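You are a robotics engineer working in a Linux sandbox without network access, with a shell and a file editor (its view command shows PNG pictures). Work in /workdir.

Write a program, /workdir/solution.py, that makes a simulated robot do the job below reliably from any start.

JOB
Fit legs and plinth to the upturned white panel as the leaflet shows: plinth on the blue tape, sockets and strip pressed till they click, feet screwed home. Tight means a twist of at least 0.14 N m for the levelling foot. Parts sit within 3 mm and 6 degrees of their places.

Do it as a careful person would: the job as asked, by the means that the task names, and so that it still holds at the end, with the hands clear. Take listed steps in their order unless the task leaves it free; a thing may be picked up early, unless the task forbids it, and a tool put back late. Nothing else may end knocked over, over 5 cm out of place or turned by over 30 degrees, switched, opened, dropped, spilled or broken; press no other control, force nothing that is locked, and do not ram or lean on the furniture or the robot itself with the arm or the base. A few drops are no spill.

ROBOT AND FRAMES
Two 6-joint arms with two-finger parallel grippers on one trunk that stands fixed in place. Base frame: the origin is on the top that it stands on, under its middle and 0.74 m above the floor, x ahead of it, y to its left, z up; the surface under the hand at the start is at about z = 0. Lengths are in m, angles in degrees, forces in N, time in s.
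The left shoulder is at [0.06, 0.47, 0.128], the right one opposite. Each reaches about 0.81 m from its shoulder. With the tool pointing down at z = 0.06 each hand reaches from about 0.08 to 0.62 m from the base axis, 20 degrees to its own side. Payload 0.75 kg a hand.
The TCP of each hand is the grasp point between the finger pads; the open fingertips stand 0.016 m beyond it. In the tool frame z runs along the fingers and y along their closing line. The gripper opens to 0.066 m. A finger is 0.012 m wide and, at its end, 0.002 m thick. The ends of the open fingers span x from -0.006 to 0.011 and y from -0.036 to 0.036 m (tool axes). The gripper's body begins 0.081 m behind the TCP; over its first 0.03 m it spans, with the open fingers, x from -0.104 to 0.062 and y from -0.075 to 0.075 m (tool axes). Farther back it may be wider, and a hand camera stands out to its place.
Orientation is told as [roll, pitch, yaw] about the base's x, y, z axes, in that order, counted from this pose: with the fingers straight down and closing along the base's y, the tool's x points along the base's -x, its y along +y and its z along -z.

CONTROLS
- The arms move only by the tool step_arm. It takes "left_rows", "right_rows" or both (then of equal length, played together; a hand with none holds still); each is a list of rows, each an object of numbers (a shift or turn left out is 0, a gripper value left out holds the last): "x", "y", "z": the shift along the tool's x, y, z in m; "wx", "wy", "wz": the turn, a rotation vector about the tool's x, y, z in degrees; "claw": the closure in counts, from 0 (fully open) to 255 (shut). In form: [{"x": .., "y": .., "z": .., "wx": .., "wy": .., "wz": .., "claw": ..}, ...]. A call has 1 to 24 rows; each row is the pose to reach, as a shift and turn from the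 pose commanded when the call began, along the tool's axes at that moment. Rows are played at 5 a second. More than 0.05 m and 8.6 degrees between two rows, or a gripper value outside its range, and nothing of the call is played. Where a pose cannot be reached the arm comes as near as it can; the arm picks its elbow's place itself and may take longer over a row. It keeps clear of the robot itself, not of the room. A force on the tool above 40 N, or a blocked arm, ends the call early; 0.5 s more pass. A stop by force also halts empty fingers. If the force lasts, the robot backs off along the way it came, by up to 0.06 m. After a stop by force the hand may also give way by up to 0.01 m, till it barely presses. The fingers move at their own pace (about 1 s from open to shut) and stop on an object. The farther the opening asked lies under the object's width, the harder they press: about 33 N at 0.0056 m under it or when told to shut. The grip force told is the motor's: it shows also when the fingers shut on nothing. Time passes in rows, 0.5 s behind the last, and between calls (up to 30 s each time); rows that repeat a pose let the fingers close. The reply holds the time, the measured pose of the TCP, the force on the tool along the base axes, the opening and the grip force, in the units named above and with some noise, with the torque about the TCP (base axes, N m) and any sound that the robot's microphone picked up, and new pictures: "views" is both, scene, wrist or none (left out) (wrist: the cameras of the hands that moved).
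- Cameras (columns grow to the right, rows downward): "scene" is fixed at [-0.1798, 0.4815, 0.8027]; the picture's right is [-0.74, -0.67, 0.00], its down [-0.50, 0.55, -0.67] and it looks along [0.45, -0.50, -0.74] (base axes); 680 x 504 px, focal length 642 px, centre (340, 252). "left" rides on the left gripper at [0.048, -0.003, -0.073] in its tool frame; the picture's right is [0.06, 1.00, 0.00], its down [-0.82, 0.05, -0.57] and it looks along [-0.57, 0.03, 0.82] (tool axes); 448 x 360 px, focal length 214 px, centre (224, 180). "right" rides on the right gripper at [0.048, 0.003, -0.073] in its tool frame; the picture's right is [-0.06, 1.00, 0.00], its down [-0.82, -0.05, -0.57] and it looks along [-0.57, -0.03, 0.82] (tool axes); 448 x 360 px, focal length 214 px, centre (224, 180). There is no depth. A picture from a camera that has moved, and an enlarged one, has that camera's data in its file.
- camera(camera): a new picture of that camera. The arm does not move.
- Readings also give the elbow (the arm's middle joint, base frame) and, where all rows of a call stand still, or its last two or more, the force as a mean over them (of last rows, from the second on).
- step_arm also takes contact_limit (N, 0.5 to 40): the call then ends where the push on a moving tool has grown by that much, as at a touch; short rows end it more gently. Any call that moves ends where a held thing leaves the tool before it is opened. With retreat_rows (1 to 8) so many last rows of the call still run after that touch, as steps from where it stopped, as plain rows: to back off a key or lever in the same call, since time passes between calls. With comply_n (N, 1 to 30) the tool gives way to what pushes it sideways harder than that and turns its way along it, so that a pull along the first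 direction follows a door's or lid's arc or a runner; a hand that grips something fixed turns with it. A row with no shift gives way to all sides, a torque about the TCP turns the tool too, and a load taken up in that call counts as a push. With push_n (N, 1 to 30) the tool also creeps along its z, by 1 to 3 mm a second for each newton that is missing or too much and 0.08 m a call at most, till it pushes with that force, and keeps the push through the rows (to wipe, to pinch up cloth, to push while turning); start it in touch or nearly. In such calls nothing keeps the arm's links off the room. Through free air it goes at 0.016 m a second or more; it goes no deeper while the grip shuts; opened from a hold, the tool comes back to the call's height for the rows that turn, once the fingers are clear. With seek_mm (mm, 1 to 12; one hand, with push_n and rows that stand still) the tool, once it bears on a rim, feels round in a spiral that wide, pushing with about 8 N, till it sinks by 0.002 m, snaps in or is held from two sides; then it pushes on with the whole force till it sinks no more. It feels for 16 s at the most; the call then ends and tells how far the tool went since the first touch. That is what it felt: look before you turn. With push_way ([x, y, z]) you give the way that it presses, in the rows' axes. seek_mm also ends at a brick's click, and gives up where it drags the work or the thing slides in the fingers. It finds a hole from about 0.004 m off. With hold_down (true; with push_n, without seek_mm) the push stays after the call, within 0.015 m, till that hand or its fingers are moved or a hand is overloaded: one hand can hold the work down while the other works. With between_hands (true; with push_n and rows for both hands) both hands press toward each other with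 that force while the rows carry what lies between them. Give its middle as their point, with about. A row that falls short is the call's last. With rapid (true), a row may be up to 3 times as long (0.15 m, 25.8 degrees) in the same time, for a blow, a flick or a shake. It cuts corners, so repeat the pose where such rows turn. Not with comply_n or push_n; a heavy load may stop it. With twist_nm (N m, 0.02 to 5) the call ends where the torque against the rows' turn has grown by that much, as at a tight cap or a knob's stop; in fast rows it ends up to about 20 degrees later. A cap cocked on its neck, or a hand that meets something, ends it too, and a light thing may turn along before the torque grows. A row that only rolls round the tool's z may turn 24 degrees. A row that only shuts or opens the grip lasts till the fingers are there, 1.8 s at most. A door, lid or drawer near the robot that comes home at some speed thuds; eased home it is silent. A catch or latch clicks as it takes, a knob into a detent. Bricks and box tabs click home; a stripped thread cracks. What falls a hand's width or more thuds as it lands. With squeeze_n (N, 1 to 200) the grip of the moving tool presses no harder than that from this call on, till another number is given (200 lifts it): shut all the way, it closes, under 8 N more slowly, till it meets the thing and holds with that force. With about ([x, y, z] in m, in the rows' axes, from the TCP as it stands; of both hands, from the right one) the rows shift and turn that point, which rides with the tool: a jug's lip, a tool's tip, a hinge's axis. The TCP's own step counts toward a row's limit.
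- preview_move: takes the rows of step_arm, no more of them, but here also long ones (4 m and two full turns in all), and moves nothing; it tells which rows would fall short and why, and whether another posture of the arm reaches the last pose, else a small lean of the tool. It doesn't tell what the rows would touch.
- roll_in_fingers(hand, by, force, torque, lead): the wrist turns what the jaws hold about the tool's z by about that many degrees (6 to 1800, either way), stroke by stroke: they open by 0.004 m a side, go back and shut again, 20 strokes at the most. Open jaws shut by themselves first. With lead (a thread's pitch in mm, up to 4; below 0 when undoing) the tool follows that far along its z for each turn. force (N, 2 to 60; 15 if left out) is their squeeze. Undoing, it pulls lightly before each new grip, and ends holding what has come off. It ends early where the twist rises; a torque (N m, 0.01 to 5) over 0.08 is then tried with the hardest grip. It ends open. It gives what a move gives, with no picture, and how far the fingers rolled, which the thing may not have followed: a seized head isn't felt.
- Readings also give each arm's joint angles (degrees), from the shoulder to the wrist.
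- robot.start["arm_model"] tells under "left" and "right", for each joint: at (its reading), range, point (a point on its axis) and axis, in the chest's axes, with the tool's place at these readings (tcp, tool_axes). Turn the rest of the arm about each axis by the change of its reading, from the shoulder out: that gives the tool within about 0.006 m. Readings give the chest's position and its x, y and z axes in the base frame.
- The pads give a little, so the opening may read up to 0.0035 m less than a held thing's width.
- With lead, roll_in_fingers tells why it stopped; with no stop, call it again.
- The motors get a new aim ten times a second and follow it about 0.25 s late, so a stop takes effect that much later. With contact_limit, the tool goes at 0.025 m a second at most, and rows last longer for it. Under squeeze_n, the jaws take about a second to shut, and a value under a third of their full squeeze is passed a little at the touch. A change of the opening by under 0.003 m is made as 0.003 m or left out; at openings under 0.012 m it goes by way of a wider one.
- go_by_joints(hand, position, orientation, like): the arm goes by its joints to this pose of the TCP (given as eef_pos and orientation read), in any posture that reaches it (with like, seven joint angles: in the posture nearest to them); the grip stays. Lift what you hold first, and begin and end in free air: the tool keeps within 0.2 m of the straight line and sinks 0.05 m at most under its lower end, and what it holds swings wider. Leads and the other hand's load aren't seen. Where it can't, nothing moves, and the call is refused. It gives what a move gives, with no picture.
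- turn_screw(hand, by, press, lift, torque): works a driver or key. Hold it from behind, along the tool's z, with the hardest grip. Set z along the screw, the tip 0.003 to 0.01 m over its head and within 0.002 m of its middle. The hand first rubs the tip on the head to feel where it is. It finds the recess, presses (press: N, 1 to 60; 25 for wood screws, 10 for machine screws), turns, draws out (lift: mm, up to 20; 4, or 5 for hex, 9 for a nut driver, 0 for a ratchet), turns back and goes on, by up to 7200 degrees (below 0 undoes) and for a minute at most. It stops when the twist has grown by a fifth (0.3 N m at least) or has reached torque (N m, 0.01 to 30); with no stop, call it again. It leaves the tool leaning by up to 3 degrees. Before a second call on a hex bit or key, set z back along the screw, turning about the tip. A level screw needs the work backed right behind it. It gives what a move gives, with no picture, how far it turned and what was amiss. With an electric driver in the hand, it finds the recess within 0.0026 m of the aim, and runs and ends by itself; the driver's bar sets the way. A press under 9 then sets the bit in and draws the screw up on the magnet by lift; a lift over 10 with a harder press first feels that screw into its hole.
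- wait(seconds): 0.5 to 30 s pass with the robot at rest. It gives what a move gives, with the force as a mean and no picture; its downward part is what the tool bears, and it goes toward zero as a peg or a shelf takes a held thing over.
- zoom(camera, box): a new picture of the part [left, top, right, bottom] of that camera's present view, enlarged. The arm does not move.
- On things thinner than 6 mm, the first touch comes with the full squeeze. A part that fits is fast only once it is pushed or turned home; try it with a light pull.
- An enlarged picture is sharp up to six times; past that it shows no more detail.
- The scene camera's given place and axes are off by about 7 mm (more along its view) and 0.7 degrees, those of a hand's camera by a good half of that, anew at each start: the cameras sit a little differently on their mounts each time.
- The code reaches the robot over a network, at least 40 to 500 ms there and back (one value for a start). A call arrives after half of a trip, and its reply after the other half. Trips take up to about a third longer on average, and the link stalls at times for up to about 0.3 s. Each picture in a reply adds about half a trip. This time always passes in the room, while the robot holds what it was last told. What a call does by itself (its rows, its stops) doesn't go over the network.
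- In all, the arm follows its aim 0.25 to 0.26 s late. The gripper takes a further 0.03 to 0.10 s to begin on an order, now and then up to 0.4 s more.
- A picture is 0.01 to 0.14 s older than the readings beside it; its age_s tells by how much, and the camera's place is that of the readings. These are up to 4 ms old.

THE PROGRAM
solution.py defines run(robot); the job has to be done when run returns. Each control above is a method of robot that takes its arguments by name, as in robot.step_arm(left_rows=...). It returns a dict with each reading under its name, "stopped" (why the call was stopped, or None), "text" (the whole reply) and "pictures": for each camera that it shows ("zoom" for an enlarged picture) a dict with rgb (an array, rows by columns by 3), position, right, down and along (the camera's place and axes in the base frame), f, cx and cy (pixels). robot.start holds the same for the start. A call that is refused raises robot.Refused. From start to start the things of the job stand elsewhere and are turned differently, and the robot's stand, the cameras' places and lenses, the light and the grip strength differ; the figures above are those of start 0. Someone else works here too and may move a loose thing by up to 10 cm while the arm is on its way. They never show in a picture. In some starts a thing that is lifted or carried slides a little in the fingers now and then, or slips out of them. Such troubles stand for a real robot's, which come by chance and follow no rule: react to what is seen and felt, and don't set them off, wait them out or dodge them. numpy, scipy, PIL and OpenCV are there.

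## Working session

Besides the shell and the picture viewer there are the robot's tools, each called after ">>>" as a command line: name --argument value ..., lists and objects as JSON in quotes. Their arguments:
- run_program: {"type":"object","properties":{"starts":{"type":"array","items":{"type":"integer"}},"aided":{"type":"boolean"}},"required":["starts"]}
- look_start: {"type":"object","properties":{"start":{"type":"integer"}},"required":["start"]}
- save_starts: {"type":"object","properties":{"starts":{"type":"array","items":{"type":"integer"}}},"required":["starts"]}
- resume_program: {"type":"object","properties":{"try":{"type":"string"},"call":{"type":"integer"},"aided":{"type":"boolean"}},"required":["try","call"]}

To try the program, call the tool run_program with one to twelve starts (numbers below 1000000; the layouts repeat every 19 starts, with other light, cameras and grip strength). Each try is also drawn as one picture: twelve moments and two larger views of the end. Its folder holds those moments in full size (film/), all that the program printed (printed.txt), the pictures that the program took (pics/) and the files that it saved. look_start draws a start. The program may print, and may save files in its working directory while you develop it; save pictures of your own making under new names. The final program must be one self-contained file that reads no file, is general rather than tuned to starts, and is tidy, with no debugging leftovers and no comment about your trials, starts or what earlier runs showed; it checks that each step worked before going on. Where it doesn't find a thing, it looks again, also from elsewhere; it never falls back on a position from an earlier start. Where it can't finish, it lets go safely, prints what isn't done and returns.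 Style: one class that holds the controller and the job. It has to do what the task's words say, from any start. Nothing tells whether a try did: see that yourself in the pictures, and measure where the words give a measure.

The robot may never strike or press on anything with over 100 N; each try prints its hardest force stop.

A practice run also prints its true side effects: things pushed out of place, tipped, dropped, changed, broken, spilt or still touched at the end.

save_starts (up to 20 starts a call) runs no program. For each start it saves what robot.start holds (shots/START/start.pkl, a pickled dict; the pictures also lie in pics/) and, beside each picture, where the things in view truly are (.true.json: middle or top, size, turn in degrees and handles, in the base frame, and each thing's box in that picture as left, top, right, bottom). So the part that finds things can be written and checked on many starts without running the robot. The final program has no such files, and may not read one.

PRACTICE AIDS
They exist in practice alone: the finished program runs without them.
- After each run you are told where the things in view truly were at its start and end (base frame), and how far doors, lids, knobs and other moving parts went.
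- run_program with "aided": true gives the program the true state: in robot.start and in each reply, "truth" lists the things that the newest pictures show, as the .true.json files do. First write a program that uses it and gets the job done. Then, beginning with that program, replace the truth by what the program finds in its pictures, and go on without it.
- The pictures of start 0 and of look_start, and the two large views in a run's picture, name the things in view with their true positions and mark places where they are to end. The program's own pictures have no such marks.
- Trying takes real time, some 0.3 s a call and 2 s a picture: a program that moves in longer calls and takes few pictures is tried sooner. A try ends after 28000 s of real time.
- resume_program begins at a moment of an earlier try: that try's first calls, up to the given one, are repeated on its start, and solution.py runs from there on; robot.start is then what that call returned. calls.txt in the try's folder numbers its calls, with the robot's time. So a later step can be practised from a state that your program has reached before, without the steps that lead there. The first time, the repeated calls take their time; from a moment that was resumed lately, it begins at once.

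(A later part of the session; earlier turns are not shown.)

```bash
cd /workdir; grep -v "tighten\|turned\|^ \|^$\|checkpoint\|align miss\|press " runs/025_start13/notes.txt | cut -c1-200 | head -150
```

```text
[84 118s] parts n=17 p=plinth 0.70 strip 0.75 grille 0.86 collar 0.90 collar 0.88 leg 0.85 leg 0.70 leg 0.69 leg 0.68 socket 0.82 socket 0.76 socket 0.76 socket 0.69 foot 0.78 foot 0.78 foot 0.79 foot
[84 118s] MOVE socket cost=0.57 arm=left at=[237.1 178.3  21.6] to=[253.   52.9  18. ] stop=False
[86 0s] pick look merit=0.9 moved=[ 0.3 -0.4  0.3  0.   0.2 -0.1]
[90 159s] gripped width=34.7 miss=[ 0.  -0.  -0.5 -0.  -0.  -0. ]
[93 0s] grasp firm=0.68 n=154 d=[ 0.1  0.2 -0.2 -0.  -0.   0. ] slid=0.68 e=[ 0.2  0.2 -0.4 -0.1 -0.4  0.1]
[93 0s] panel support=0.96 n=137 off=[-0.3  0.5 -0.1  0.   0.   0. ]
[95 0s] grasp firm=0.74 n=154 d=[ 0.   0.2 -0.2 -0.  -0.1  0.1] slid=0.74 e=[ 0.1  0.2 -0.3 -0.1 -0.3  0.1]
[95 0s] panel support=0.97 n=74 off=[ 0.1  0.  -0.4 -0.  -0.   0. ]
[101 178s] hover at=[-2.  -1.1 17.4 -0.   0.7 -0.1] F=[ 2.  -4.3  0.5] width=34.7
[102 181s] sunk at=[ 0.6  0.3  3.7  0.7 -0.8 -0.1] F=[ 1.3 -2.6 -1.1] width=34.7
[103 182s] down at=[ 0.1 -0.1  0.5 -0.1 -0.1 -0.2] F=[-1.2  2.1  2.5] width=34.7
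[107 188s] step_arm stop=None text=['heard: snap']
[111 0s] panel support=0.83 n=285 off=[-0.6 -0.5 -0.1 -0.   0.  -0. ]
[111 0s] sits support=0.77 n=195 off=[-0.  -0.  -0.1  0.1  0.1 -0.1]
[111 0s] MOVE socket cost=0.67 arm=right at=[ 167.2 -248.7    9.9] to=[ 246.7 -126.3   18. ] stop=False
[114 0s] pick look merit=0.92 moved=[-0.2 -0.1 -0.1  0.1  0.  -0.2]
[117 211s] gripped width=34.7 miss=[ 0.1 -0.3 -0.4  0.1 -0.1 -0.2]
[121 0s] grasp firm=0.81 n=159 d=[-1.5  0.4 -0.2 -0.  -0.   0.1] slid=0.81 e=[-1.4  0.4 -0.3 -0.  -0.2  0. ]
[121 0s] panel support=0.88 n=161 off=[ 0.4 -0.3 -0.   0.  -0.  -0.1]
[123 0s] grasp firm=0.78 n=160 d=[-1.6  0.3 -0.1  0.1 -0.1 -0. ] slid=0.78 e=[-1.5  0.3 -0.2  0.2 -0.4  0. ]
[123 0s] panel support=0.9 n=74 off=[ 0.2  0.7 -0.3 -0.1  0.  -0. ]
[126 230s] hover at=[-1.7  0.9 16.1  0.1  0.7 -0.1] F=[-0.1 -1.2 -2.5] width=34.7
[127 232s] sunk at=[ 0.1 -0.1  4.7 -0.5 -0.7 -0. ] F=[ 2.2  4.5 -0.6] width=34.7
[128 234s] down at=[-0.6  0.5  0.5  0.1  0.2  0.1] F=[-0.5 -2.   4.5] width=34.7
[131 238s] step_arm stop=None text=['heard: snap']
[135 0s] panel support=0.83 n=280 off=[ 0.3 -0.3 -0.3 -0.  -0.   0. ]
[135 0s] sits support=0.79 n=191 off=[-0.   0.1 -0.3 -0.  -0.   0.1]
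[135 0s] MOVE socket cost=1.11 arm=left at=[234.6 262.3  21.7] to=[393.1  47.7  18. ] stop=False
[138 0s] pick look merit=0.86 moved=[ 0.3 -0.2  0.5 -0.1 -0.1  0.1]
[142 260s] gripped width=34.7 miss=[-0.2  0.3 -0.5 -0.3  0.1 -0.2]
[145 0s] grasp firm=0.74 n=154 d=[ 0.2 -0.1 -0.5 -0.  -0.   0. ] slid=0.74 e=[ 0.4 -0.1 -0.7 -0.2 -0.2  0. ]
[145 0s] panel support=0.98 n=65 off=[-0.4 -0.  -0.   0.   0.   0.1]
[147 0s] grasp firm=0.75 n=154 d=[ 0.2 -0.  -0.5 -0.  -0.   0. ] slid=0.75 e=[ 0.3 -0.1 -0.6 -0.  -0.2  0. ]
[147 0s] panel support=1.0 n=9 off=[ 0.2 -0.  -0.1 -0.  -0.  -0. ]
[150 275s] hover at=[-0.5 -0.6 14.6 -0.2  0.3  0.1] F=[-0.2 -0.6 -1.1] width=34.7
[151 278s] sunk at=[ 1.3  0.7  4.2  0.5 -0.6  0.1] F=[ 0.7 -1.6 -1.4] width=34.7
[152 279s] down at=[ 0.4  0.3  0.9  0.2 -0.1 -0. ] F=[ 4.  -5.4  6.8] width=34.7
[155 284s] step_arm stop=None text=['heard: snap']
[159 0s] panel support=0.81 n=204 off=[-0.8 -0.6 -0.1 -0.  -0.   0.2]
[159 0s] sits support=0.81 n=197 off=[-0.   0.  -0.1  0.   0.1 -0.1]
[159 0s] MOVE socket cost=3.47 arm=right at=[ 172.8 -334.6   10.3] to=[ 386.5 -130.8   18. ] stop=False
[162 0s] pick look merit=0.73 moved=[ 1.1  0.1  0.3 -0.  -0.1 -0.1]
[163 301s] step_arm stop=None text=["right hand out of reach, approached as far as the arm can: row 4 (row 4: the arm would meet the robot's body; short by 0.004 m and 0.0 degrees)"]
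[164 302s] step_arm stop=None text=["right hand out of reach, approached as far as the arm can: row 2 (row 2: the arm would meet the robot's body; short by 0.007 m and 0.0 degrees)"]
[165 303s] step_arm stop=None text=["right hand out of reach, approached as far as the arm can: row 1 (row 1: the arm would meet the robot's body; short by 0.005 m and 1.0 degrees)"]
[166 304s] step_arm stop=None text=["right hand out of reach, approached as far as the arm can: row 1 (row 1: the arm would meet the robot's body; short by 0.006 m and 1.0 degrees)"]
[167 305s] step_arm stop=None text=["right hand out of reach, approached as far as the arm can: row 1 (row 1: the arm would meet the robot's body; short by 0.007 m and 1.0 degrees)"]
[168 306s] step_arm stop=None text=["right hand out of reach, approached as far as the arm can: row 1 (row 1: the arm would meet the robot's body; short by 0.008 m and 1.0 degrees)"]
[169 307s] step_arm stop=None text=["right hand out of reach, approached as far as the arm can: row 1 (row 1: the arm would meet the robot's body; short by 0.009 m and 1.0 degrees)"]
[170 308s] step_arm stop=None text=["right hand out of reach, approached as far as the arm can: row 1 (row 1: the arm would meet the robot's body; short by 0.01 m and 2.0 degrees)"]
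[171 309s] step_arm stop=None text=["right hand out of reach, approached as far as the arm can: row 1 (row 1: the arm would meet the robot's body; short by 0.011 m and 2.0 degrees)"]
[172 310s] step_arm stop=None text=["right hand out of reach, approached as far as the arm can: row 1 (row 1: the arm would meet the robot's body; short by 0.012 m and 2.0 degrees)"]
[173 312s] gripped width=34.7 miss=[  0.7  -2.8 -15.5   0.3   0.1  -0.2]
[177 0s] grasp firm=0.68 n=145 d=[ 0.1 -0.8 -0.6  0.1  0.   0.2] slid=0.68 e=[-0.  -0.6 -0.8  0.4  0.8  0.4]
[177 0s] panel support=0.85 n=305 off=[-0.2 -0.4 -0.6  0.  -0.   0.1]
[179 0s] grasp firm=0.59 n=145 d=[ 0.2 -0.5 -0.7  0.   0.   0.2] slid=0.6 e=[-0.1 -0.5 -0.9  0.1  1.1  0.3]
[179 0s] panel support=0.98 n=42 off=[-0.1 -0.3 -0.1 -0.  -0.  -0. ]
[187 339s] hover at=[-2.2  1.1 30.7 -0.8 -0.4 -0.5] F=[ 2.2  2.4 -3.8] width=34.7
[188 342s] sunk at=[-11.1   7.   13.2   1.    3.3  -0.3] F=[ 0.3 -0.7 -1.9] width=34.7
[189 345s] sunk at=[-17.8  10.4  11.9   1.7   5.1  -0.5] F=[ 1.3  2.4 -1. ] width=34.7
[191 0s] grasp firm=0.59 n=147 d=[ 0.2 -0.2 -0.7 -0.1  0.   0.3] slid=0.6 e=[ 0.1 -0.3 -1.  -0.3  0.5  0.2]
[191 0s] panel support=0.94 n=63 off=[ 0.1 -0.2  0.2  0.  -0.   0. ]
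[199 360s] hover at=[-1.7  1.  35.4 -1.2 -0.9 -0.8] F=[ 1.6  2.  -3.4] width=34.7
[200 362s] sunk at=[-12.3   7.   13.4   0.8   3.3  -0.9] F=[ 2.6  3.3 -0.6] width=34.7
[201 365s] sunk at=[-20.3  11.4  11.9   1.7   5.4  -1. ] F=[-0.7 -0.9 -1.3] width=34.7
[203 0s] grasp firm=0.57 n=145 d=[ 0.1 -0.3 -0.7 -0.   0.   0.3] slid=0.59 e=[-0.  -0.5 -1.   0.   1.   0.4]
[203 0s] panel support=0.96 n=60 off=[ 0.1 -0.3  0.  -0.  -0.  -0. ]
[211 381s] hover at=[-1.2  3.2 33.3 -1.2 -0.4 -0.9] F=[ 2.5  1.4 -3.4] width=34.7
[212 384s] sunk at=[-10.8   9.5  13.9   0.6   3.5  -0.9] F=[1.2 1.5 0.1] width=34.7
[213 386s] sunk at=[-18.2  13.3  12.    1.3   5.4  -0.9] F=[ 2.2  2.9 -0.3] width=34.7
[215 0s] grasp firm=0.57 n=145 d=[ 0.1 -0.3 -0.7 -0.  -0.   0.2] slid=0.64 e=[ 0.3  0.5 -0.8 -0.4 -0.2  0.2]
[215 0s] panel support=0.91 n=67 off=[-0.1  0.1  0.1  0.  -0.   0. ]
[223 401s] hover at=[-1.3 -2.6 43.7 -1.8 -2.2 -0.1] F=[ 4.4  5.3 -1.9] width=34.7
[224 404s] sunk at=[-11.9   4.5  12.2   0.9   2.7   0.1] F=[ 0.4 -0.1 -1.5] width=34.7
[225 407s] sunk at=[-18.5   7.9  11.5   1.4   4.6  -0.1] F=[1.5 1.3 0.5] width=34.7
[227 0s] grasp firm=0.63 n=147 d=[ 0.2 -0.2 -0.7 -0.1  0.   0.2] slid=0.64 e=[ 0.2 -0.3 -0.9 -0.3  0.2  0.2]
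[227 0s] panel support=0.96 n=55 off=[ 0.   0.2  0.2  0.  -0.   0. ]
[235 422s] hover at=[ 0.4  0.  43.5 -1.7 -2.1 -0.4] F=[ 1.8  3.  -2.4] width=34.7
[236 424s] sunk at=[-9.9  6.9 14.3  0.8  2.7 -0.4] F=[1.4 4.6 0.2] width=34.7
[237 427s] sunk at=[-17.6  10.9  11.8   1.4   4.9  -0.5] F=[ 1.7  1.6 -0.3] width=34.7
[239 0s] grasp firm=0.62 n=147 d=[ 0.1 -0.2 -0.7 -0.1  0.   0.2] slid=0.63 e=[ 0.2 -0.3 -0.9 -0.2  0.1  0.2]
[239 0s] panel support=0.92 n=63 off=[-0.1  0.2  0.1  0.  -0.  -0. ]
[247 442s] hover at=[-2.8 -0.5 39.2 -1.4 -1.7 -0.9] F=[ 2.7  3.3 -2.1] width=34.7
[248 445s] sunk at=[-13.5   5.5  15.    0.7   2.7  -1.1] F=[ 0.9  0.5 -1.8] width=34.7
[249 448s] sunk at=[-21.9   9.5  11.7   1.5   5.   -1.2] F=[-0.6 -1.4  3.5] width=34.7
[251 0s] grasp firm=0.61 n=145 d=[ 0.1 -0.7 -0.5  0.1 -0.   0.1] slid=0.62 e=[ 0.5 -0.7 -0.5  0.5 -1.5  0.3]
[251 0s] panel support=0.97 n=57 off=[ 0.1 -0.5 -0.1 -0.  -0.  -0. ]
[259 463s] hover at=[ 0.6  1.1 41.6 -1.7 -2.1  0.3] F=[-0.8 -0.8 -4.4] width=34.7
[260 466s] sunk at=[-10.5   7.7  13.1   0.9   2.6   0.2] F=[ 2.   1.9 -0.9] width=34.7
[261 469s] sunk at=[-18.5  11.7  11.8   1.7   4.6   0.1] F=[ 1.6  1.  -0.1] width=34.7
[263 0s] grasp firm=0.64 n=147 d=[ 0.1 -0.1 -0.7 -0.1  0.   0.2] slid=0.65 e=[ 0.2 -0.3 -0.9 -0.2  0.1  0.3]
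[263 0s] panel support=0.91 n=65 off=[-0.   0.2  0.1  0.  -0.   0. ]
[271 486s] hover at=[-4.2 -1.3 38.3 -1.8 -1.4  0. ] F=[ 1.5  0.7 -3.9] width=34.7
[272 489s] sunk at=[-14.1   5.   14.3   0.4   2.9   0.1] F=[ 0.6  0.9 -1.5] width=34.7
[273 492s] sunk at=[-21.8   9.   11.8   1.3   4.9   0. ] F=[ 2.6  3.3 -0.2] width=34.7
[275 0s] grasp firm=0.65 n=145 d=[ 0.1 -0.7 -0.5  0.1 -0.   0.2] slid=0.64 e=[ 0.2 -0.6 -0.7  0.4 -0.3  0.3]
[275 0s] panel support=0.97 n=54 off=[-0.1  0.  -0.  -0.  -0.  -0. ]
[283 510s] hover at=[-2.6  2.8 38.5 -1.6 -1.1 -0.6] F=[ 0.9  1.  -4.2] width=34.7
[284 513s] sunk at=[-12.4  10.1  13.    0.7   3.2  -0.6] F=[ 0.4 -1.  -2.8] width=34.7
[285 516s] sunk at=[-20.3  14.1  12.1   1.3   5.4  -0.6] F=[-0.8 -0.9  3.5] width=34.7
[287 0s] grasp firm=0.61 n=145 d=[ 0.  -0.7 -0.5  0.1 -0.   0.2] slid=0.61 e=[ 0.2 -0.6 -0.8  0.2 -0.   0.3]
[287 0s] panel support=0.92 n=62 off=[-0.1 -0.1  0.   0.  -0.  -0. ]
[295 534s] hover at=[ 0.3 -2.2 43.1 -1.5 -1.8 -0.9] F=[ 0.7 -0.5 -4.2] width=34.7
[296 537s] sunk at=[-11.1   3.3  13.4   1.    3.2  -0.8] F=[ 0.8  0.9 -1.9] width=34.7
[297 540s] sunk at=[-17.7   6.3  13.    1.6   4.8  -1. ] F=[-0.2 -0.1  0.3] width=34.7
[299 0s] grasp firm=0.51 n=148 d=[ 0.3  0.  -0.9  0.  -0.   0.2] slid=0.59 e=[-0.5 -0.4 -1.7  0.2  3.8  0.3]
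[299 0s] panel support=0.96 n=55 off=[-0.1  0.2  0.1  0.  -0.   0. ]
[307 557s] hover at=[ 0.4  6.5 36.7 -1.8 -1.8  0.2] F=[ 2.1  2.7 -2.4] width=34.7
[308 560s] sunk at=[-10.2  13.3  13.5   0.5   2.6   0.4] F=[ 1.2  2.1 -0.7] width=34.7
[309 563s] sunk at=[-17.   16.6  12.5   0.9   4.6   0.3] F=[1.3 2.  0.5] width=34.7
[311 0s] grasp firm=0.56 n=148 d=[ 0.3 -0.  -1.   0.   0.   0.1] slid=0.61 e=[ 0.3 -0.3 -1.9  0.1  1.5  0.4]
[311 0s] panel support=0.92 n=78 off=[ 0.3 -0.1  0.1  0.  -0.   0. ]
[319 582s] hover at=[-0.4 -4.1 48.  -2.1 -2.1 -1. ] F=[ 2.6  3.5 -2.7] width=34.7
[320 584s] sunk at=[-11.6   2.9  15.5   0.6   3.1  -1. ] F=[2.1 2.3 0.2] width=34.7
[321 588s] sunk at=[-19.2   7.1  12.7   1.5   5.4  -1. ] F=[ 0.  -1.2 -0.9] width=34.7
[322 590s] SETBACK why=Traceback (most recent call last):
RuntimeError: the socket does not go in
[327 0s] grasp firm=0.49 n=148 d=[ 0.3 -0.  -1.  -0.   0.   0. ] slid=0.53 e=[-2.   0.3  4.2 -0.2  4.  -0. ]
[329 605s] set down at=[ 0.1  2.9  4.2 -0.   0.1  0.2] F=[ 1.   0.4 -3. ] width=34.7
[377 724s] track support=0.65 n=6334 off=[-0.1  0.8  0.1  0.   0.  -0. ]
[377 724s] parts n=17 p=plinth 0.69 strip 0.74 grille 0.84 collar 0.89 collar 0.88 leg 0.92 leg 0.77 leg 0.72 leg 0.68 socket 0.73 foot 0.81 foot 0.81 foot 0.78 foot 0.77
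[377 724s] MOVE socket cost=4.45 arm=right at=[ 173.5 -339.2   10.6] to=[ 386.4 -130.7   18. ] stop=False
[379 0s] pick look merit=0.73 moved=[ 1.3 -0.   0.2  0.  -0.1  0. ]
[380 759s] step_arm stop=None text=["right hand out of reach, approached as far as the arm can: row 3 (row 3: the arm would meet the robot's body; short by 0.009 m and 0.0 degrees)"]
[385 768s] step_arm stop=None text=["right hand out of reach, approached as far as the arm can: row 3 (row 3: the arm would meet the robot's body; short by 0.005 m and 0.0 degrees)"]
[394 785s] gripped width=5.4 miss=[  0.9  -3.2 -21.5  -0.7   1.5  -3. ]
[396 789s] SETBACK why=Traceback (most recent call last):
RuntimeError: the fingers missed the socket
[444 906s] track support=0.66 n=6264 off=[ 0.  0.  0.  0. -0.  0.]
[444 906s] parts n=17 p=plinth 0.64 strip 0.74 grille 0.85 collar 0.89 collar 0.87 leg 0.90 leg 0.71 leg 0.75 leg 0.69 socket 0.69 foot 0.84 foot 0.83 foot 0.82 foot 0.74
[444 906s] MOVE socket cost=11.36 arm=right at=[ 150.1 -349.4   10. ] to=[275.4 -81.6  28.3] stop=True
[447 0s] pick look merit=0.76 moved=[-0.4 -0.3  1.6  0.1 -0.1 -0.2]
[449 947s] step_arm stop=None text=["right hand out of reach, approached as far as the arm can: row 2 (row 2: the arm would meet the robot's body; short by 0.004 m and 0.0 degrees)"]
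[450 948s] step_arm stop=stopped in row 3 (right hand): the force on the tool passed its limit at 50 N (the readings are from after the stop); the commanded pose is now the measured one text=['stopped
[452 950s] step_arm stop=None text=["right hand out of reach, approached as far as the arm can: row 1 (row 1: the arm would meet the robot's body; short by 0.009 m and 3.0 degrees)"]
[453 952s] step_arm stop=None text=["right hand out of reach, approached as far as the arm can: row 1 (row 1: the arm would meet the robot's body; short by 0.009 m and 3.0 degrees)"]
[454 953s] step_arm stop=None text=["right hand out of reach, approached as far as the arm can: row 1 (row 1: the arm would meet the robot's body; short by 0.01 m and 4.0 degrees)"]
[455 954s] step_arm stop=None text=["right hand out of reach, approached as far as the arm can: row 1 (row 1: the arm would meet the robot's body; short by 0.011 m and 4.0 degrees)"]
[456 955s] step_arm stop=None text=["right hand out of reach, approached as far as the arm can: row 1 (row 1: the arm would meet the robot's body; short by 0.011 m and 5.0 degrees)"]
[457 956s] step_arm stop=None text=["right hand out of reach, approached as far as the arm can: row 1 (row 1: the arm would meet the robot's body; short by 0.012 m and 5.0 degrees)"]
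[458 957s] step_arm stop=None text=["right hand out of reach, approached as far as the arm can: row 1 (row 1: the arm would meet the robot's body; short by 0.012 m and 5.0 degrees)"]
[459 959s] gripped width=44.6 miss=[ 3.2  1.3  0.2 -0.4  1.1  1. ]
[461 962s] SETBACK why=Traceback (most recent call last):
RuntimeError: the fingers missed the socket
[509 1079s] track support=0.65 n=6182 off=[-0.  -0.1  0.1  0.   0.   0. ]
[509 1079s] parts n=17 p=plinth 0.65 strip 0.70 grille 0.83 collar 0.90 collar 0.86 leg 0.87 leg 0.82 leg 0.79 leg 0.69 socket 0.74 foot 0.84 foot 0.81 foot 0.80 foot 0.78
[509 1079s] MOVE socket cost=11.64 arm=right at=[ 146.4 -347.8   10.5] to=[275.4 -81.6  28.3] stop=True
[512 0s] pick look merit=0.77 moved=[-0.5 -0.8  0.6  0.2 -0.3 -0.4]
[514 1120s] step_arm stop=None text=["right hand out of reach, approached as far as the arm can: row 3 (row 3: the arm would meet the robot's body; short by 0.005 m and 0.0 degrees)"]
[515 1122s] step_arm stop=stopped in row 3 (right hand): the force on the tool passed its limit at 60 N (the readings are from after the stop); the commanded pose is now the measured one text=['stoppe
```

```bash
cd /workdir && grep -v "tighten\|turned\|^ \|^$\|checkpoint\|align miss\|press " runs/025_start13/notes.txt | tail -n +151 | grep -v "hover\|sunk\|grasp firm\|short by" | cut -c1-170 | head -170; echo; grep -c "out of reach" runs/02[345]_*/notes.txt
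```

```text
[518 1127s] gripped width=35.3 miss=[ 0.3 -0.6 -0.6  0.1 -0.   0.6]
[532 1154s] set down at=[-1.8  2.8  3.4  0.1  0.1 -0.5] F=[-1.1 -1.  -0.5] width=35.1
[535 1161s] MOVE socket cost=2.92 arm=right at=[276.2 -85.1  28.3] to=[ 386.4 -130.7   18. ] stop=False
[537 0s] pick look merit=0.59 moved=[ 1.5  4.  -4.7  0.  -1.5 -2.5]
[542 1174s] gripped width=34.9 miss=[-0.4 -1.  -0.4 -0.4 -0.1  0.6]
[545 0s] panel support=0.95 n=61 off=[ 0.3 -0.3  0.1  0.  -0.   0. ]
[547 0s] panel support=0.98 n=20 off=[ 0.1  0.1  0.1  0.  -0.   0. ]
[555 1202s] down at=[-0.6 -1.   0.4 -0.1 -0.2 -0.2] F=[0.9 3.1 4.8] width=34.9
[557 1205s] step_arm stop=None text=['heard: snap']
[561 0s] panel support=0.88 n=228 off=[ 1.4 -1.5 -0.1 -0.  -0.  -0.8]
[561 0s] sits support=0.89 n=215 off=[-0.   0.1 -0.2 -0.2  0.  -0.6]
[561 0s] MOVE leg cost=0.52 arm=right at=[ 311.  -232.4   21.4] to=[ 243.5 -127.3   26. ] stop=False
[563 0s] pick look merit=0.86 moved=[ 0.2  0.1 -0.2 -0.   0.1 -0.1]
[570 1229s] gripped width=0.0 miss=[ 1.  -0.2 -0.2  0.4  0.2  0.4]
[572 1233s] SETBACK why=Traceback (most recent call last):
RuntimeError: the fingers missed the leg
[619 1349s] track support=0.63 n=7148 off=[-0.3 -0.1  0.1  0.  -0.  -0.1]
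[619 1349s] parts n=17 p=plinth 0.76 strip 0.77 grille 0.85 collar 0.92 collar 0.87 leg 0.86 leg 0.81 leg 0.75 leg 0.74 foot 0.83 foot 0.82 foot 0.75 foot 0.69
[619 1349s] MOVE leg cost=0.74 arm=left at=[307.2 180.7  21.7] to=[251.2  52.9  26. ] stop=False
[622 0s] pick look merit=0.93 moved=[ 0.1  0.4 -0.6 -0.2 -0.   1.4]
[625 1395s] gripped width=22.9 miss=[-0.4  0.3 -0.4 -0.1  0.1  0.1]
[628 0s] panel support=0.72 n=571 off=[ 0.3 -0.1  0.   0.  -0.   0. ]
[630 0s] panel support=0.82 n=439 off=[ 0.1  0.   0.   0.   0.2 -0. ]
[636 1418s] down at=[-0.1  0.  -1.2 -0.  -0.   0. ] F=[ 1.5 -2.7  1.6] width=22.9
[639 0s] panel support=0.79 n=514 off=[-0.1 -0.   0.3  0.   0.  -0. ]
[639 0s] sits support=0.9 n=70 off=[ 0.  -0.1 -0.2  0.2  0.6  0. ]
[639 0s] MOVE leg cost=0.81 arm=right at=[ 311.3 -316.    21. ] to=[ 383.  -133.3   26. ] stop=False
[642 0s] pick look merit=0.82 moved=[-0.3  0.4  0.7  0.3 -0.1 -1. ]
[645 1437s] gripped width=22.9 miss=[-0.3  0.2 -0.6 -0.1 -0.1 -0.2]
[648 0s] panel support=0.7 n=579 off=[-0.8  0.2 -0.2 -0.   0.  -0. ]
[650 0s] panel support=0.75 n=426 off=[ 0.   0.  -0.4 -0.1 -0.1  0. ]
[660 1468s] down at=[-1.6 -1.2 -1.4 -0.4  0.3 -0.2] F=[ 0.7 -1.  -1.9] width=22.9
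[663 0s] panel support=0.74 n=496 off=[ 0.1 -0.1 -0.4 -0.  -0.1  0. ]
[663 0s] sits support=0.82 n=71 off=[ 0.1 -0.1 -0.2  0.1  0.2 -0.2]
[663 0s] MOVE leg cost=0.97 arm=left at=[304.4 264.7  22.6] to=[391.1  47.1  26. ] stop=False
[666 0s] pick look merit=0.82 moved=[-0.2 -0.1  0.   0.1 -0.   0.1]
[670 1488s] gripped width=22.9 miss=[-0.3 -0.3 -0.4  0.   0.   0. ]
[674 0s] panel support=0.72 n=412 off=[ 0.9 -0.1 -0.1  0.  -0.1  0. ]
[676 0s] panel support=0.8 n=349 off=[-0.   0.3  0.  -0.   0.   0. ]
[679 1508s] down at=[-0.5  1.   0.4  0.  -0.3 -0.1] F=[-5.8  8.3 -2.8] width=22.9
[682 0s] panel support=0.79 n=380 off=[-0.4 -0.2 -0.1 -0.   0.   0.1]
[682 0s] sits support=0.88 n=71 off=[ 0.  -0.1 -0.1  0.2  0.4  0.4]
[682 0s] MOVE leg cost=7.29 arm=right at=[ 301.8 -232.8   33.3] to=[ 243.6 -127.1   26. ] stop=False
[686 0s] pick look merit=0.76 moved=[ 0.7  1.3 -1.2 -0.1 -0.7 -0.2]
[692 1540s] gripped width=23.0 miss=[ 1.4  0.4  1.8 -0.  -0.1 -0. ]
[695 0s] panel support=0.82 n=384 off=[-0.  -0.8  0.1  0.  -0.1  0.1]
[697 0s] panel support=0.85 n=133 off=[ 0.  -0.1 -0.4  0.  -0.1  0. ]
[705 0s] panel support=0.84 n=185 off=[-0.1  0.1 -0.4  0.1 -0.1  0. ]
[717 0s] panel support=0.8 n=140 off=[ 0.2 -0.1 -0.3  0.  -0.1  0. ]
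[723 1600s] down at=[ 1.3  0.2  1.6 -0.1 -0.3  0.1] F=[-1.8  1.8  5.6] width=23.0
[726 0s] panel support=0.76 n=194 off=[-0.1  0.1 -0.1  0.  -0.  -0.1]
[726 0s] sits support=0.92 n=54 off=[-0.  -2.  -0.2 -1.3 -0.1  0.2]
[726 0s] MOVE collar cost=1.69 arm=right at=[ 461.4 -232.6   21.6] to=[ 242.7 -127.2   46. ] stop=False
[728 0s] pick look merit=0.9 moved=[ 0.1 -1.  -0.2 -0.1  0.   0. ]
[731 1615s] gripped width=34.7 miss=[-0.3 -0.1 -0.6  0.   0.2 -0. ]
[734 0s] panel support=0.74 n=226 off=[-0.2  0.6 -0.1 -0.  -0.  -0.2]
[734 0s] host support=0.71 n=12 off=[-0.2 -0.3 -0.2 -1.3 -0.1  0.2]
[736 0s] panel support=0.85 n=138 off=[ 0.1  0.1  0.4 -0.  -0.  -0. ]
[736 0s] host support=0.87 n=32 off=[ 0.  -0.  -0.2 -1.5  0.   0.2]
[743 1641s] down at=[-0.1  1.1 -0.3  0.1 -0.2  0.3] F=[2.  1.1 6.9] width=34.7
[746 0s] panel support=0.96 n=96 off=[ 0.1  0.1  0.2 -0.  -0.   0. ]
[746 0s] sits support=0.88 n=44 off=[-0.5 -0.7 -0.1  0.9 -0.6  0.6]
[746 0s] MOVE collar cost=3.79 arm=right at=[ 461.5 -316.6   20.8] to=[251.5  52.9  46. ] stop=False
[749 0s] pick look merit=0.94 moved=[ 0.  -0.6  0.9 -0.1  0.1  0.2]
[755 1667s] gripped width=35.5 miss=[-0.4  0.1 -1.8 -0.3 -0.5 -0. ]
[758 0s] panel support=0.69 n=206 off=[-0.5 -0.3  0.1 -0.  -0.   0.2]
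[758 0s] host support=0.27 n=7 off=[ 0.8 -0.3 -0.2  0.2  0.6  0. ]
[760 0s] panel support=0.82 n=264 off=[ 0.3  0.2 -0.3 -0.  -0.  -0. ]
[760 0s] host support=0.88 n=27 off=[ 0.4 -0.6 -0.2  0.4  0.3  0.1]
[768 0s] panel support=0.29 n=262 off=[-0.8 -0.5 -0.6 -0.  -0.   0.1]
[768 0s] SETBACK why=le "solution.py", line 1618, in install
RuntimeError: the panel is not where it was
[774 1705s] set down at=[-0.6 -1.2  4.5 -0.3 -0.   0.1] F=[-4.1 -1.7 -1.1] width=35.1
[822 1823s] track support=0.72 n=4107 off=[ 4.1 -1.   0.1 -0.1 -0.   1.1]
[822 1823s] parts n=17 p=plinth 0.75 strip 0.73 grille 0.82 collar 0.90 foot 0.83 foot 0.81 foot 0.81 foot 0.79
[822 1823s] MOVE collar cost=3.95 arm=right at=[ 459.9 -316.5   21.2] to=[248.2  47.6  46. ] stop=False
[825 0s] pick look merit=0.92 moved=[-0.1 -1.1  0.5  0.   0.   0.2]
[828 1870s] gripped width=34.7 miss=[ 0.9 -0.1 -0.3 -0.   0.2  0. ]
[831 0s] panel support=0.81 n=135 off=[-0.6 -0.6  0.   0.  -0.   0.4]
[831 0s] host support=0.99 n=6 off=[ 0.4 -0.6 -0.2  0.4  0.3  0.1]
[833 0s] panel support=0.84 n=124 off=[ 0.1  0.3  0.  -0.  -0.1 -0.1]
[833 0s] host support=0.8 n=23 off=[-0.7  0.3 -0.3 -0.3 -0.5 -0. ]
[845 0s] panel support=0.34 n=104 off=[-0.1  0.1  0.1 -0.   0.   0. ]
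[845 0s] SETBACK why=le "solution.py", line 1618, in install
RuntimeError: the panel is not where it was
[851 1914s] set down at=[-0.9 -0.9  4.5 -0.2 -0.1  0.2] F=[-0.9 -1.  -1.5] width=34.7
[900 2042s] track support=0.72 n=4332 off=[ 7.5 -1.4  0.3 -0.  -0.1  1.5]
[900 2042s] parts n=17 p=plinth 0.61 strip 0.74 grille 0.82 collar 0.90 foot 0.83 foot 0.81 foot 0.81 foot 0.76
[900 2042s] MOVE collar cost=3.84 arm=right at=[ 456.5 -315.8   21.4] to=[243.5  38.5  46. ] stop=False
[903 0s] pick look merit=0.94 moved=[-0.  -1.   0.5 -0.1  0.   0.2]
[907 2090s] gripped width=34.7 miss=[-0.   0.1 -0.2  0.2 -0.3 -0.1]
[910 0s] panel support=0.79 n=139 off=[-0.7 -0.5 -0.   0.  -0.   0.5]
[910 0s] host support=0.7 n=15 off=[-0.3  0.2 -0.3 -0.2 -0.2 -0.1]
[912 0s] panel support=0.85 n=107 off=[-0.1 -0.3  0.   0.  -0.   0. ]
[912 0s] host support=0.81 n=28 off=[-0.5  1.5 -0.4 -1.1 -0.3 -0. ]
[916 2112s] down at=[ 0.   0.8 -0.3 -0.1 -0.1 -0.2] F=[1.3 5.4 2.6] width=34.7
[919 0s] panel support=0.96 n=72 off=[ 0.6  0.8 -0.1 -0.  -0.  -0.5]
[919 0s] sits support=0.76 n=29 off=[-0.9  0.6 -0.2  0.3 -0.3  0.1]
[919 0s] MOVE foot cost=0.38 arm=right at=[ 382.1 -232.3   22.7] to=[ 385.  -140.1  101. ] stop=False
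[922 0s] pick look merit=0.78 moved=[-0.2  0.  -0.7 -0.  -0.   3.8]
[927 2137s] gripped width=0.0 miss=[ 5.6 -4.8 -0.9  0.2  0.8  0.3]
[929 2141s] SETBACK why=Traceback (most recent call last):
RuntimeError: the fingers missed the foot
[975 2250s] track support=0.69 n=3542 off=[-2.1  0.1  0.3 -0.  -0.  -0.1]
[975 2250s] parts n=17 p=plinth 0.65 strip 0.76 grille 0.82 foot 0.83 foot 0.82 foot 0.79 foot 0.73
[975 2250s] MOVE foot cost=0.78 arm=right at=[ 391.9 -301.    21.1] to=[ 384.9 -138.1  101. ] stop=False
[977 0s] pick look merit=0.72 moved=[-0.5 -0.8  0.7 -0.   0.   0.4]
[980 2290s] gripped width=40.0 miss=[-0.5 -0.3  0.4 -0.  -0.1  0.1]
[983 0s] panel support=0.65 n=125 off=[-0.9  0.1 -0.3 -0.  -0.   0.3]
[983 0s] host support=0.71 n=73 off=[ 1.  -0.6 -0.2  0.3  0.5 -0.3]
[985 0s] panel support=0.61 n=87 off=[ 0.1 -0.  -0.4 -0.   0.  -0. ]
[985 0s] host support=0.9 n=12 off=[ 1.  -0.6 -0.2  0.3  0.5 -0.3]
[997 0s] panel support=0.58 n=89 off=[ 0.1 -0.2 -0.2 -0.  -0.1  0. ]
[997 0s] host support=0.78 n=7 off=[ 1.  -0.6 -0.2  0.3  0.5 -0.3]
[1004 0s] panel support=0.55 n=85 off=[ 0.1 -0.2 -0.2 -0.  -0.   0. ]
[1004 0s] host support=0.7 n=14 off=[ 1.2 -0.9 -0.2  0.5  0.7 -0.3]
[1010 0s] panel support=0.6 n=84 off=[ 0.1  0.2 -0.3 -0.  -0.   0. ]
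[1010 0s] host support=0.81 n=9 off=[ 1.2 -0.9 -0.2  0.5  0.7 -0.3]
[1018 0s] panel support=0.56 n=85 off=[ 0.1 -0.1 -0.3 -0.  -0.   0. ]
[1018 0s] host support=0.59 n=7 off=[ 1.2 -0.9 -0.2  0.5  0.7 -0.3]
[1027 2378s] turning arm=right stroke=144.0 lean=0.0
[1029 0s] pick look merit=-0.11 moved=[-4.8 -1.3 -0.3  0.  -0.  -1.1]
[1029 0s] SETBACK why=Traceback (most recent call last):
RuntimeError: the foot is not where it was
[1076 2500s] track support=0.7 n=3661 off=[ 0.6 -0.8  0.4 -0.  -0.  -0.4]
[1076 2500s] parts n=17 p=plinth 0.66 strip 0.74 grille 0.84 foot 0.84 foot 0.81 foot 0.79 foot 0.70
[1076 2500s] MOVE foot cost=0.57 arm=right at=[ 392.8 -215.    21.6] to=[ 383.8 -138.4  101. ] stop=False
[1078 0s] pick look merit=0.76 moved=[-0.2 -0.4  0.3  0.   0.  -2.2]
[1083 2544s] gripped width=39.6 miss=[-0.2  0.2 -0.5 -0.2 -0.4 -0.3]
[1086 0s] panel support=0.34 n=152 off=[ 0.1  1.4  0.   0.  -0.   0. ]
[1086 0s] SETBACK why=ll last):
RuntimeError: the panel is not where it was
[1092 2561s] set down at=[ 2.   2.5 13.9  0.9 -0.7  0.1] F=[ 0.8  0.3 11.7] width=39.4
[1094 2565s] set down at=[ 2.5  1.9 13.9  0.8 -0.8 -0.3] F=[-0.5  0.1 10.4] width=39.6
[1099 2574s] set down at=[ 2.3  2.6 13.7  0.7 -0.6 -0. ] F=[ 0.   0.5 13. ] width=39.6
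[1101 2578s] set down at=[ 2.6  1.  13.8  0.9 -0.7 -0.2] F=[-0.7 -1.1 12.8] width=39.6
[1105 2586s] set down at=[ 2.6  1.8 13.8  0.7 -0.7 -0.2] F=[-2.1 -2.3 12.6] width=39.6
[1110 2595s] set down at=[ 0.6  1.7 13.7  0.9 -0.7  0.2] F=[-0.5 -0.1 11.3] width=39.6
[1115 2604s] set down at=[ 2.6  3.  13.7  0.8 -0.9  0.2] F=[-2.  -1.8  8.8] width=39.6
[1117 2608s] set down at=[ 1.1  0.8 13.6  0.6 -0.6 -0. ] F=[-0.9  0.3 11. ] width=39.6
[1121 2615s] set down at=[ 0.9  3.1 13.6  0.8 -0.7 -0.1] F=[ 0.5  0.  10.7] width=39.6
[1125 2622s] set down at=[ 3.8  1.1 13.5  0.5 -0.9  0.1] F=[ 1.3 -0.7 11.9] width=39.6
[1127 2626s] set down at=[ 2.1  3.6 13.6  0.7 -0.7 -0.2] F=[ 0.2 -1.  12.4] width=39.6
[1129 2631s] set down at=[ 1.5 -2.6  4.  -0.1 -0.1  0.1] F=[ 2.3  1.  -0.3] width=39.6
[1177 2749s] track support=0.73 n=3584 off=[-4.9  0.7  0.2  0.   0.   0.2]
[1177 2749s] parts n=17 p=plinth 0.60 strip 0.80 grille 0.82 foot 0.82 foot 0.80 foot 0.80 foot 0.63
[1177 2749s] MOVE foot cost=0.85 arm=right at=[ 391.8 -219.6   22.3] to=[ 384.7 -133.3  101. ] stop=False
[1179 0s] pick look merit=0.73 moved=[-0.2 -0.1 -0.5  0.  -0.   0.9]
[1182 2791s] gripped width=39.8 miss=[-0.   0.4  0.2  0.1 -0.  -0.1]
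[1185 0s] panel support=0.72 n=122 off=[-0.2  0.1  0.   0.  -0.  -0.1]
[1185 0s] host support=0.43 n=10 off=[ 1.2 -0.9 -0.2  0.5  0.7 -0.3]
[1187 0s] panel support=0.8 n=70 off=[-0.2 -0.1  0.   0.  -0.   0. ]
[1187 0s] host support=0.0 n=0 off=[ 1.2 -0.9 -0.2  0.5  0.7 -0.3]
[1191 2811s] turning arm=right stroke=144.0 lean=0.0
[1193 0s] pick look merit=0.68 moved=[-1.6  1.3 -0.8  0.   0.   3.5]
[1230 0s] panel support=0.78 n=165 off=[ 0.7  2.5  0.1  0.  -0.  -0.1]
[1230 0s] sits support=0.65 n=126 off=[-0.4  0.6 -0.4 -0.1  0.3 18.3]
[1230 0s] MOVE foot cost=0.58 arm=left at=[377.2 182.8  21.5] to=[385.9  46.1 101. ] stop=False
[1233 0s] pick look merit=0.73 moved=[ 0.   0.3  0.3 -0.   0.  -1.9]
[1236 2915s] gripped width=39.2 miss=[ 0.7  0.7 -0.3 -0.   0.  -0.1]
[1239 0s] panel support=0.7 n=137 off=[ 0.6  0.1  0.1  0.  -0.   0. ]
[1239 0s] host support=0.71 n=88 off=[ 0.5 -0.7 -0.1  0.3  0.3  0.2]
[1241 0s] panel support=0.75 n=93 off=[ 0.   0.1  0.   0.   0.  -0. ]
[1241 0s] host support=0.97 n=19 off=[ 0.6 -0.6 -0.1  0.2  0.3  0.2]
[1249 2940s] turning arm=left stroke=144.0 lean=0.0
[1251 0s] pick look merit=0.72 moved=[-0.6  1.4 -0.2 -0.   0.  -0.3]
[1299 0s] panel support=0.81 n=206 off=[-0.1  0.4 -0.1  0.   0.   0. ]
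[1299 0s] sits support=0.64 n=127 off=[ 0.2 -0.5  0.6  0.1 -0.  44.9]
[1299 0s] MOVE foot cost=1.03 arm=left at=[374.8 266.9  21.6] to=[246.3  44.8 101. ] stop=False
[1301 0s] pick look merit=0.78 moved=[-0.4  0.2  0.5  0.  -0.  -1.5]

runs/023_start1/notes.txt:0
runs/023_start11/notes.txt:0
runs/023_start15/notes.txt:0
runs/023_start17/notes.txt:0
runs/023_start18/notes.txt:0
runs/023_start2/notes.txt:0
runs/023_start4/notes.txt:0
runs/023_start6/notes.txt:0
runs/024_start0/notes.txt:0
runs/024_start1/notes.txt:0
runs/024_start10/notes.txt:0
runs/024_start17/notes.txt:0
runs/024_start3/notes.txt:0
runs/024_start5/notes.txt:0
runs/024_start6/notes.txt:0
runs/024_start7/notes.txt:0
runs/024_start8/notes.txt:0
runs/024_start9/notes.txt:0
runs/025_start12/notes.txt:0
runs/025_start13/notes.txt:21
runs/025_start14/notes.txt:0
runs/025_start16/notes.txt:0
runs/025_start18/notes.txt:0
runs/025_start19/notes.txt:0
runs/025_start21/notes.txt:0
runs/025_start26/notes.txt:0
runs/025_start29/notes.txt:0
runs/025_start34/notes.txt:0
```

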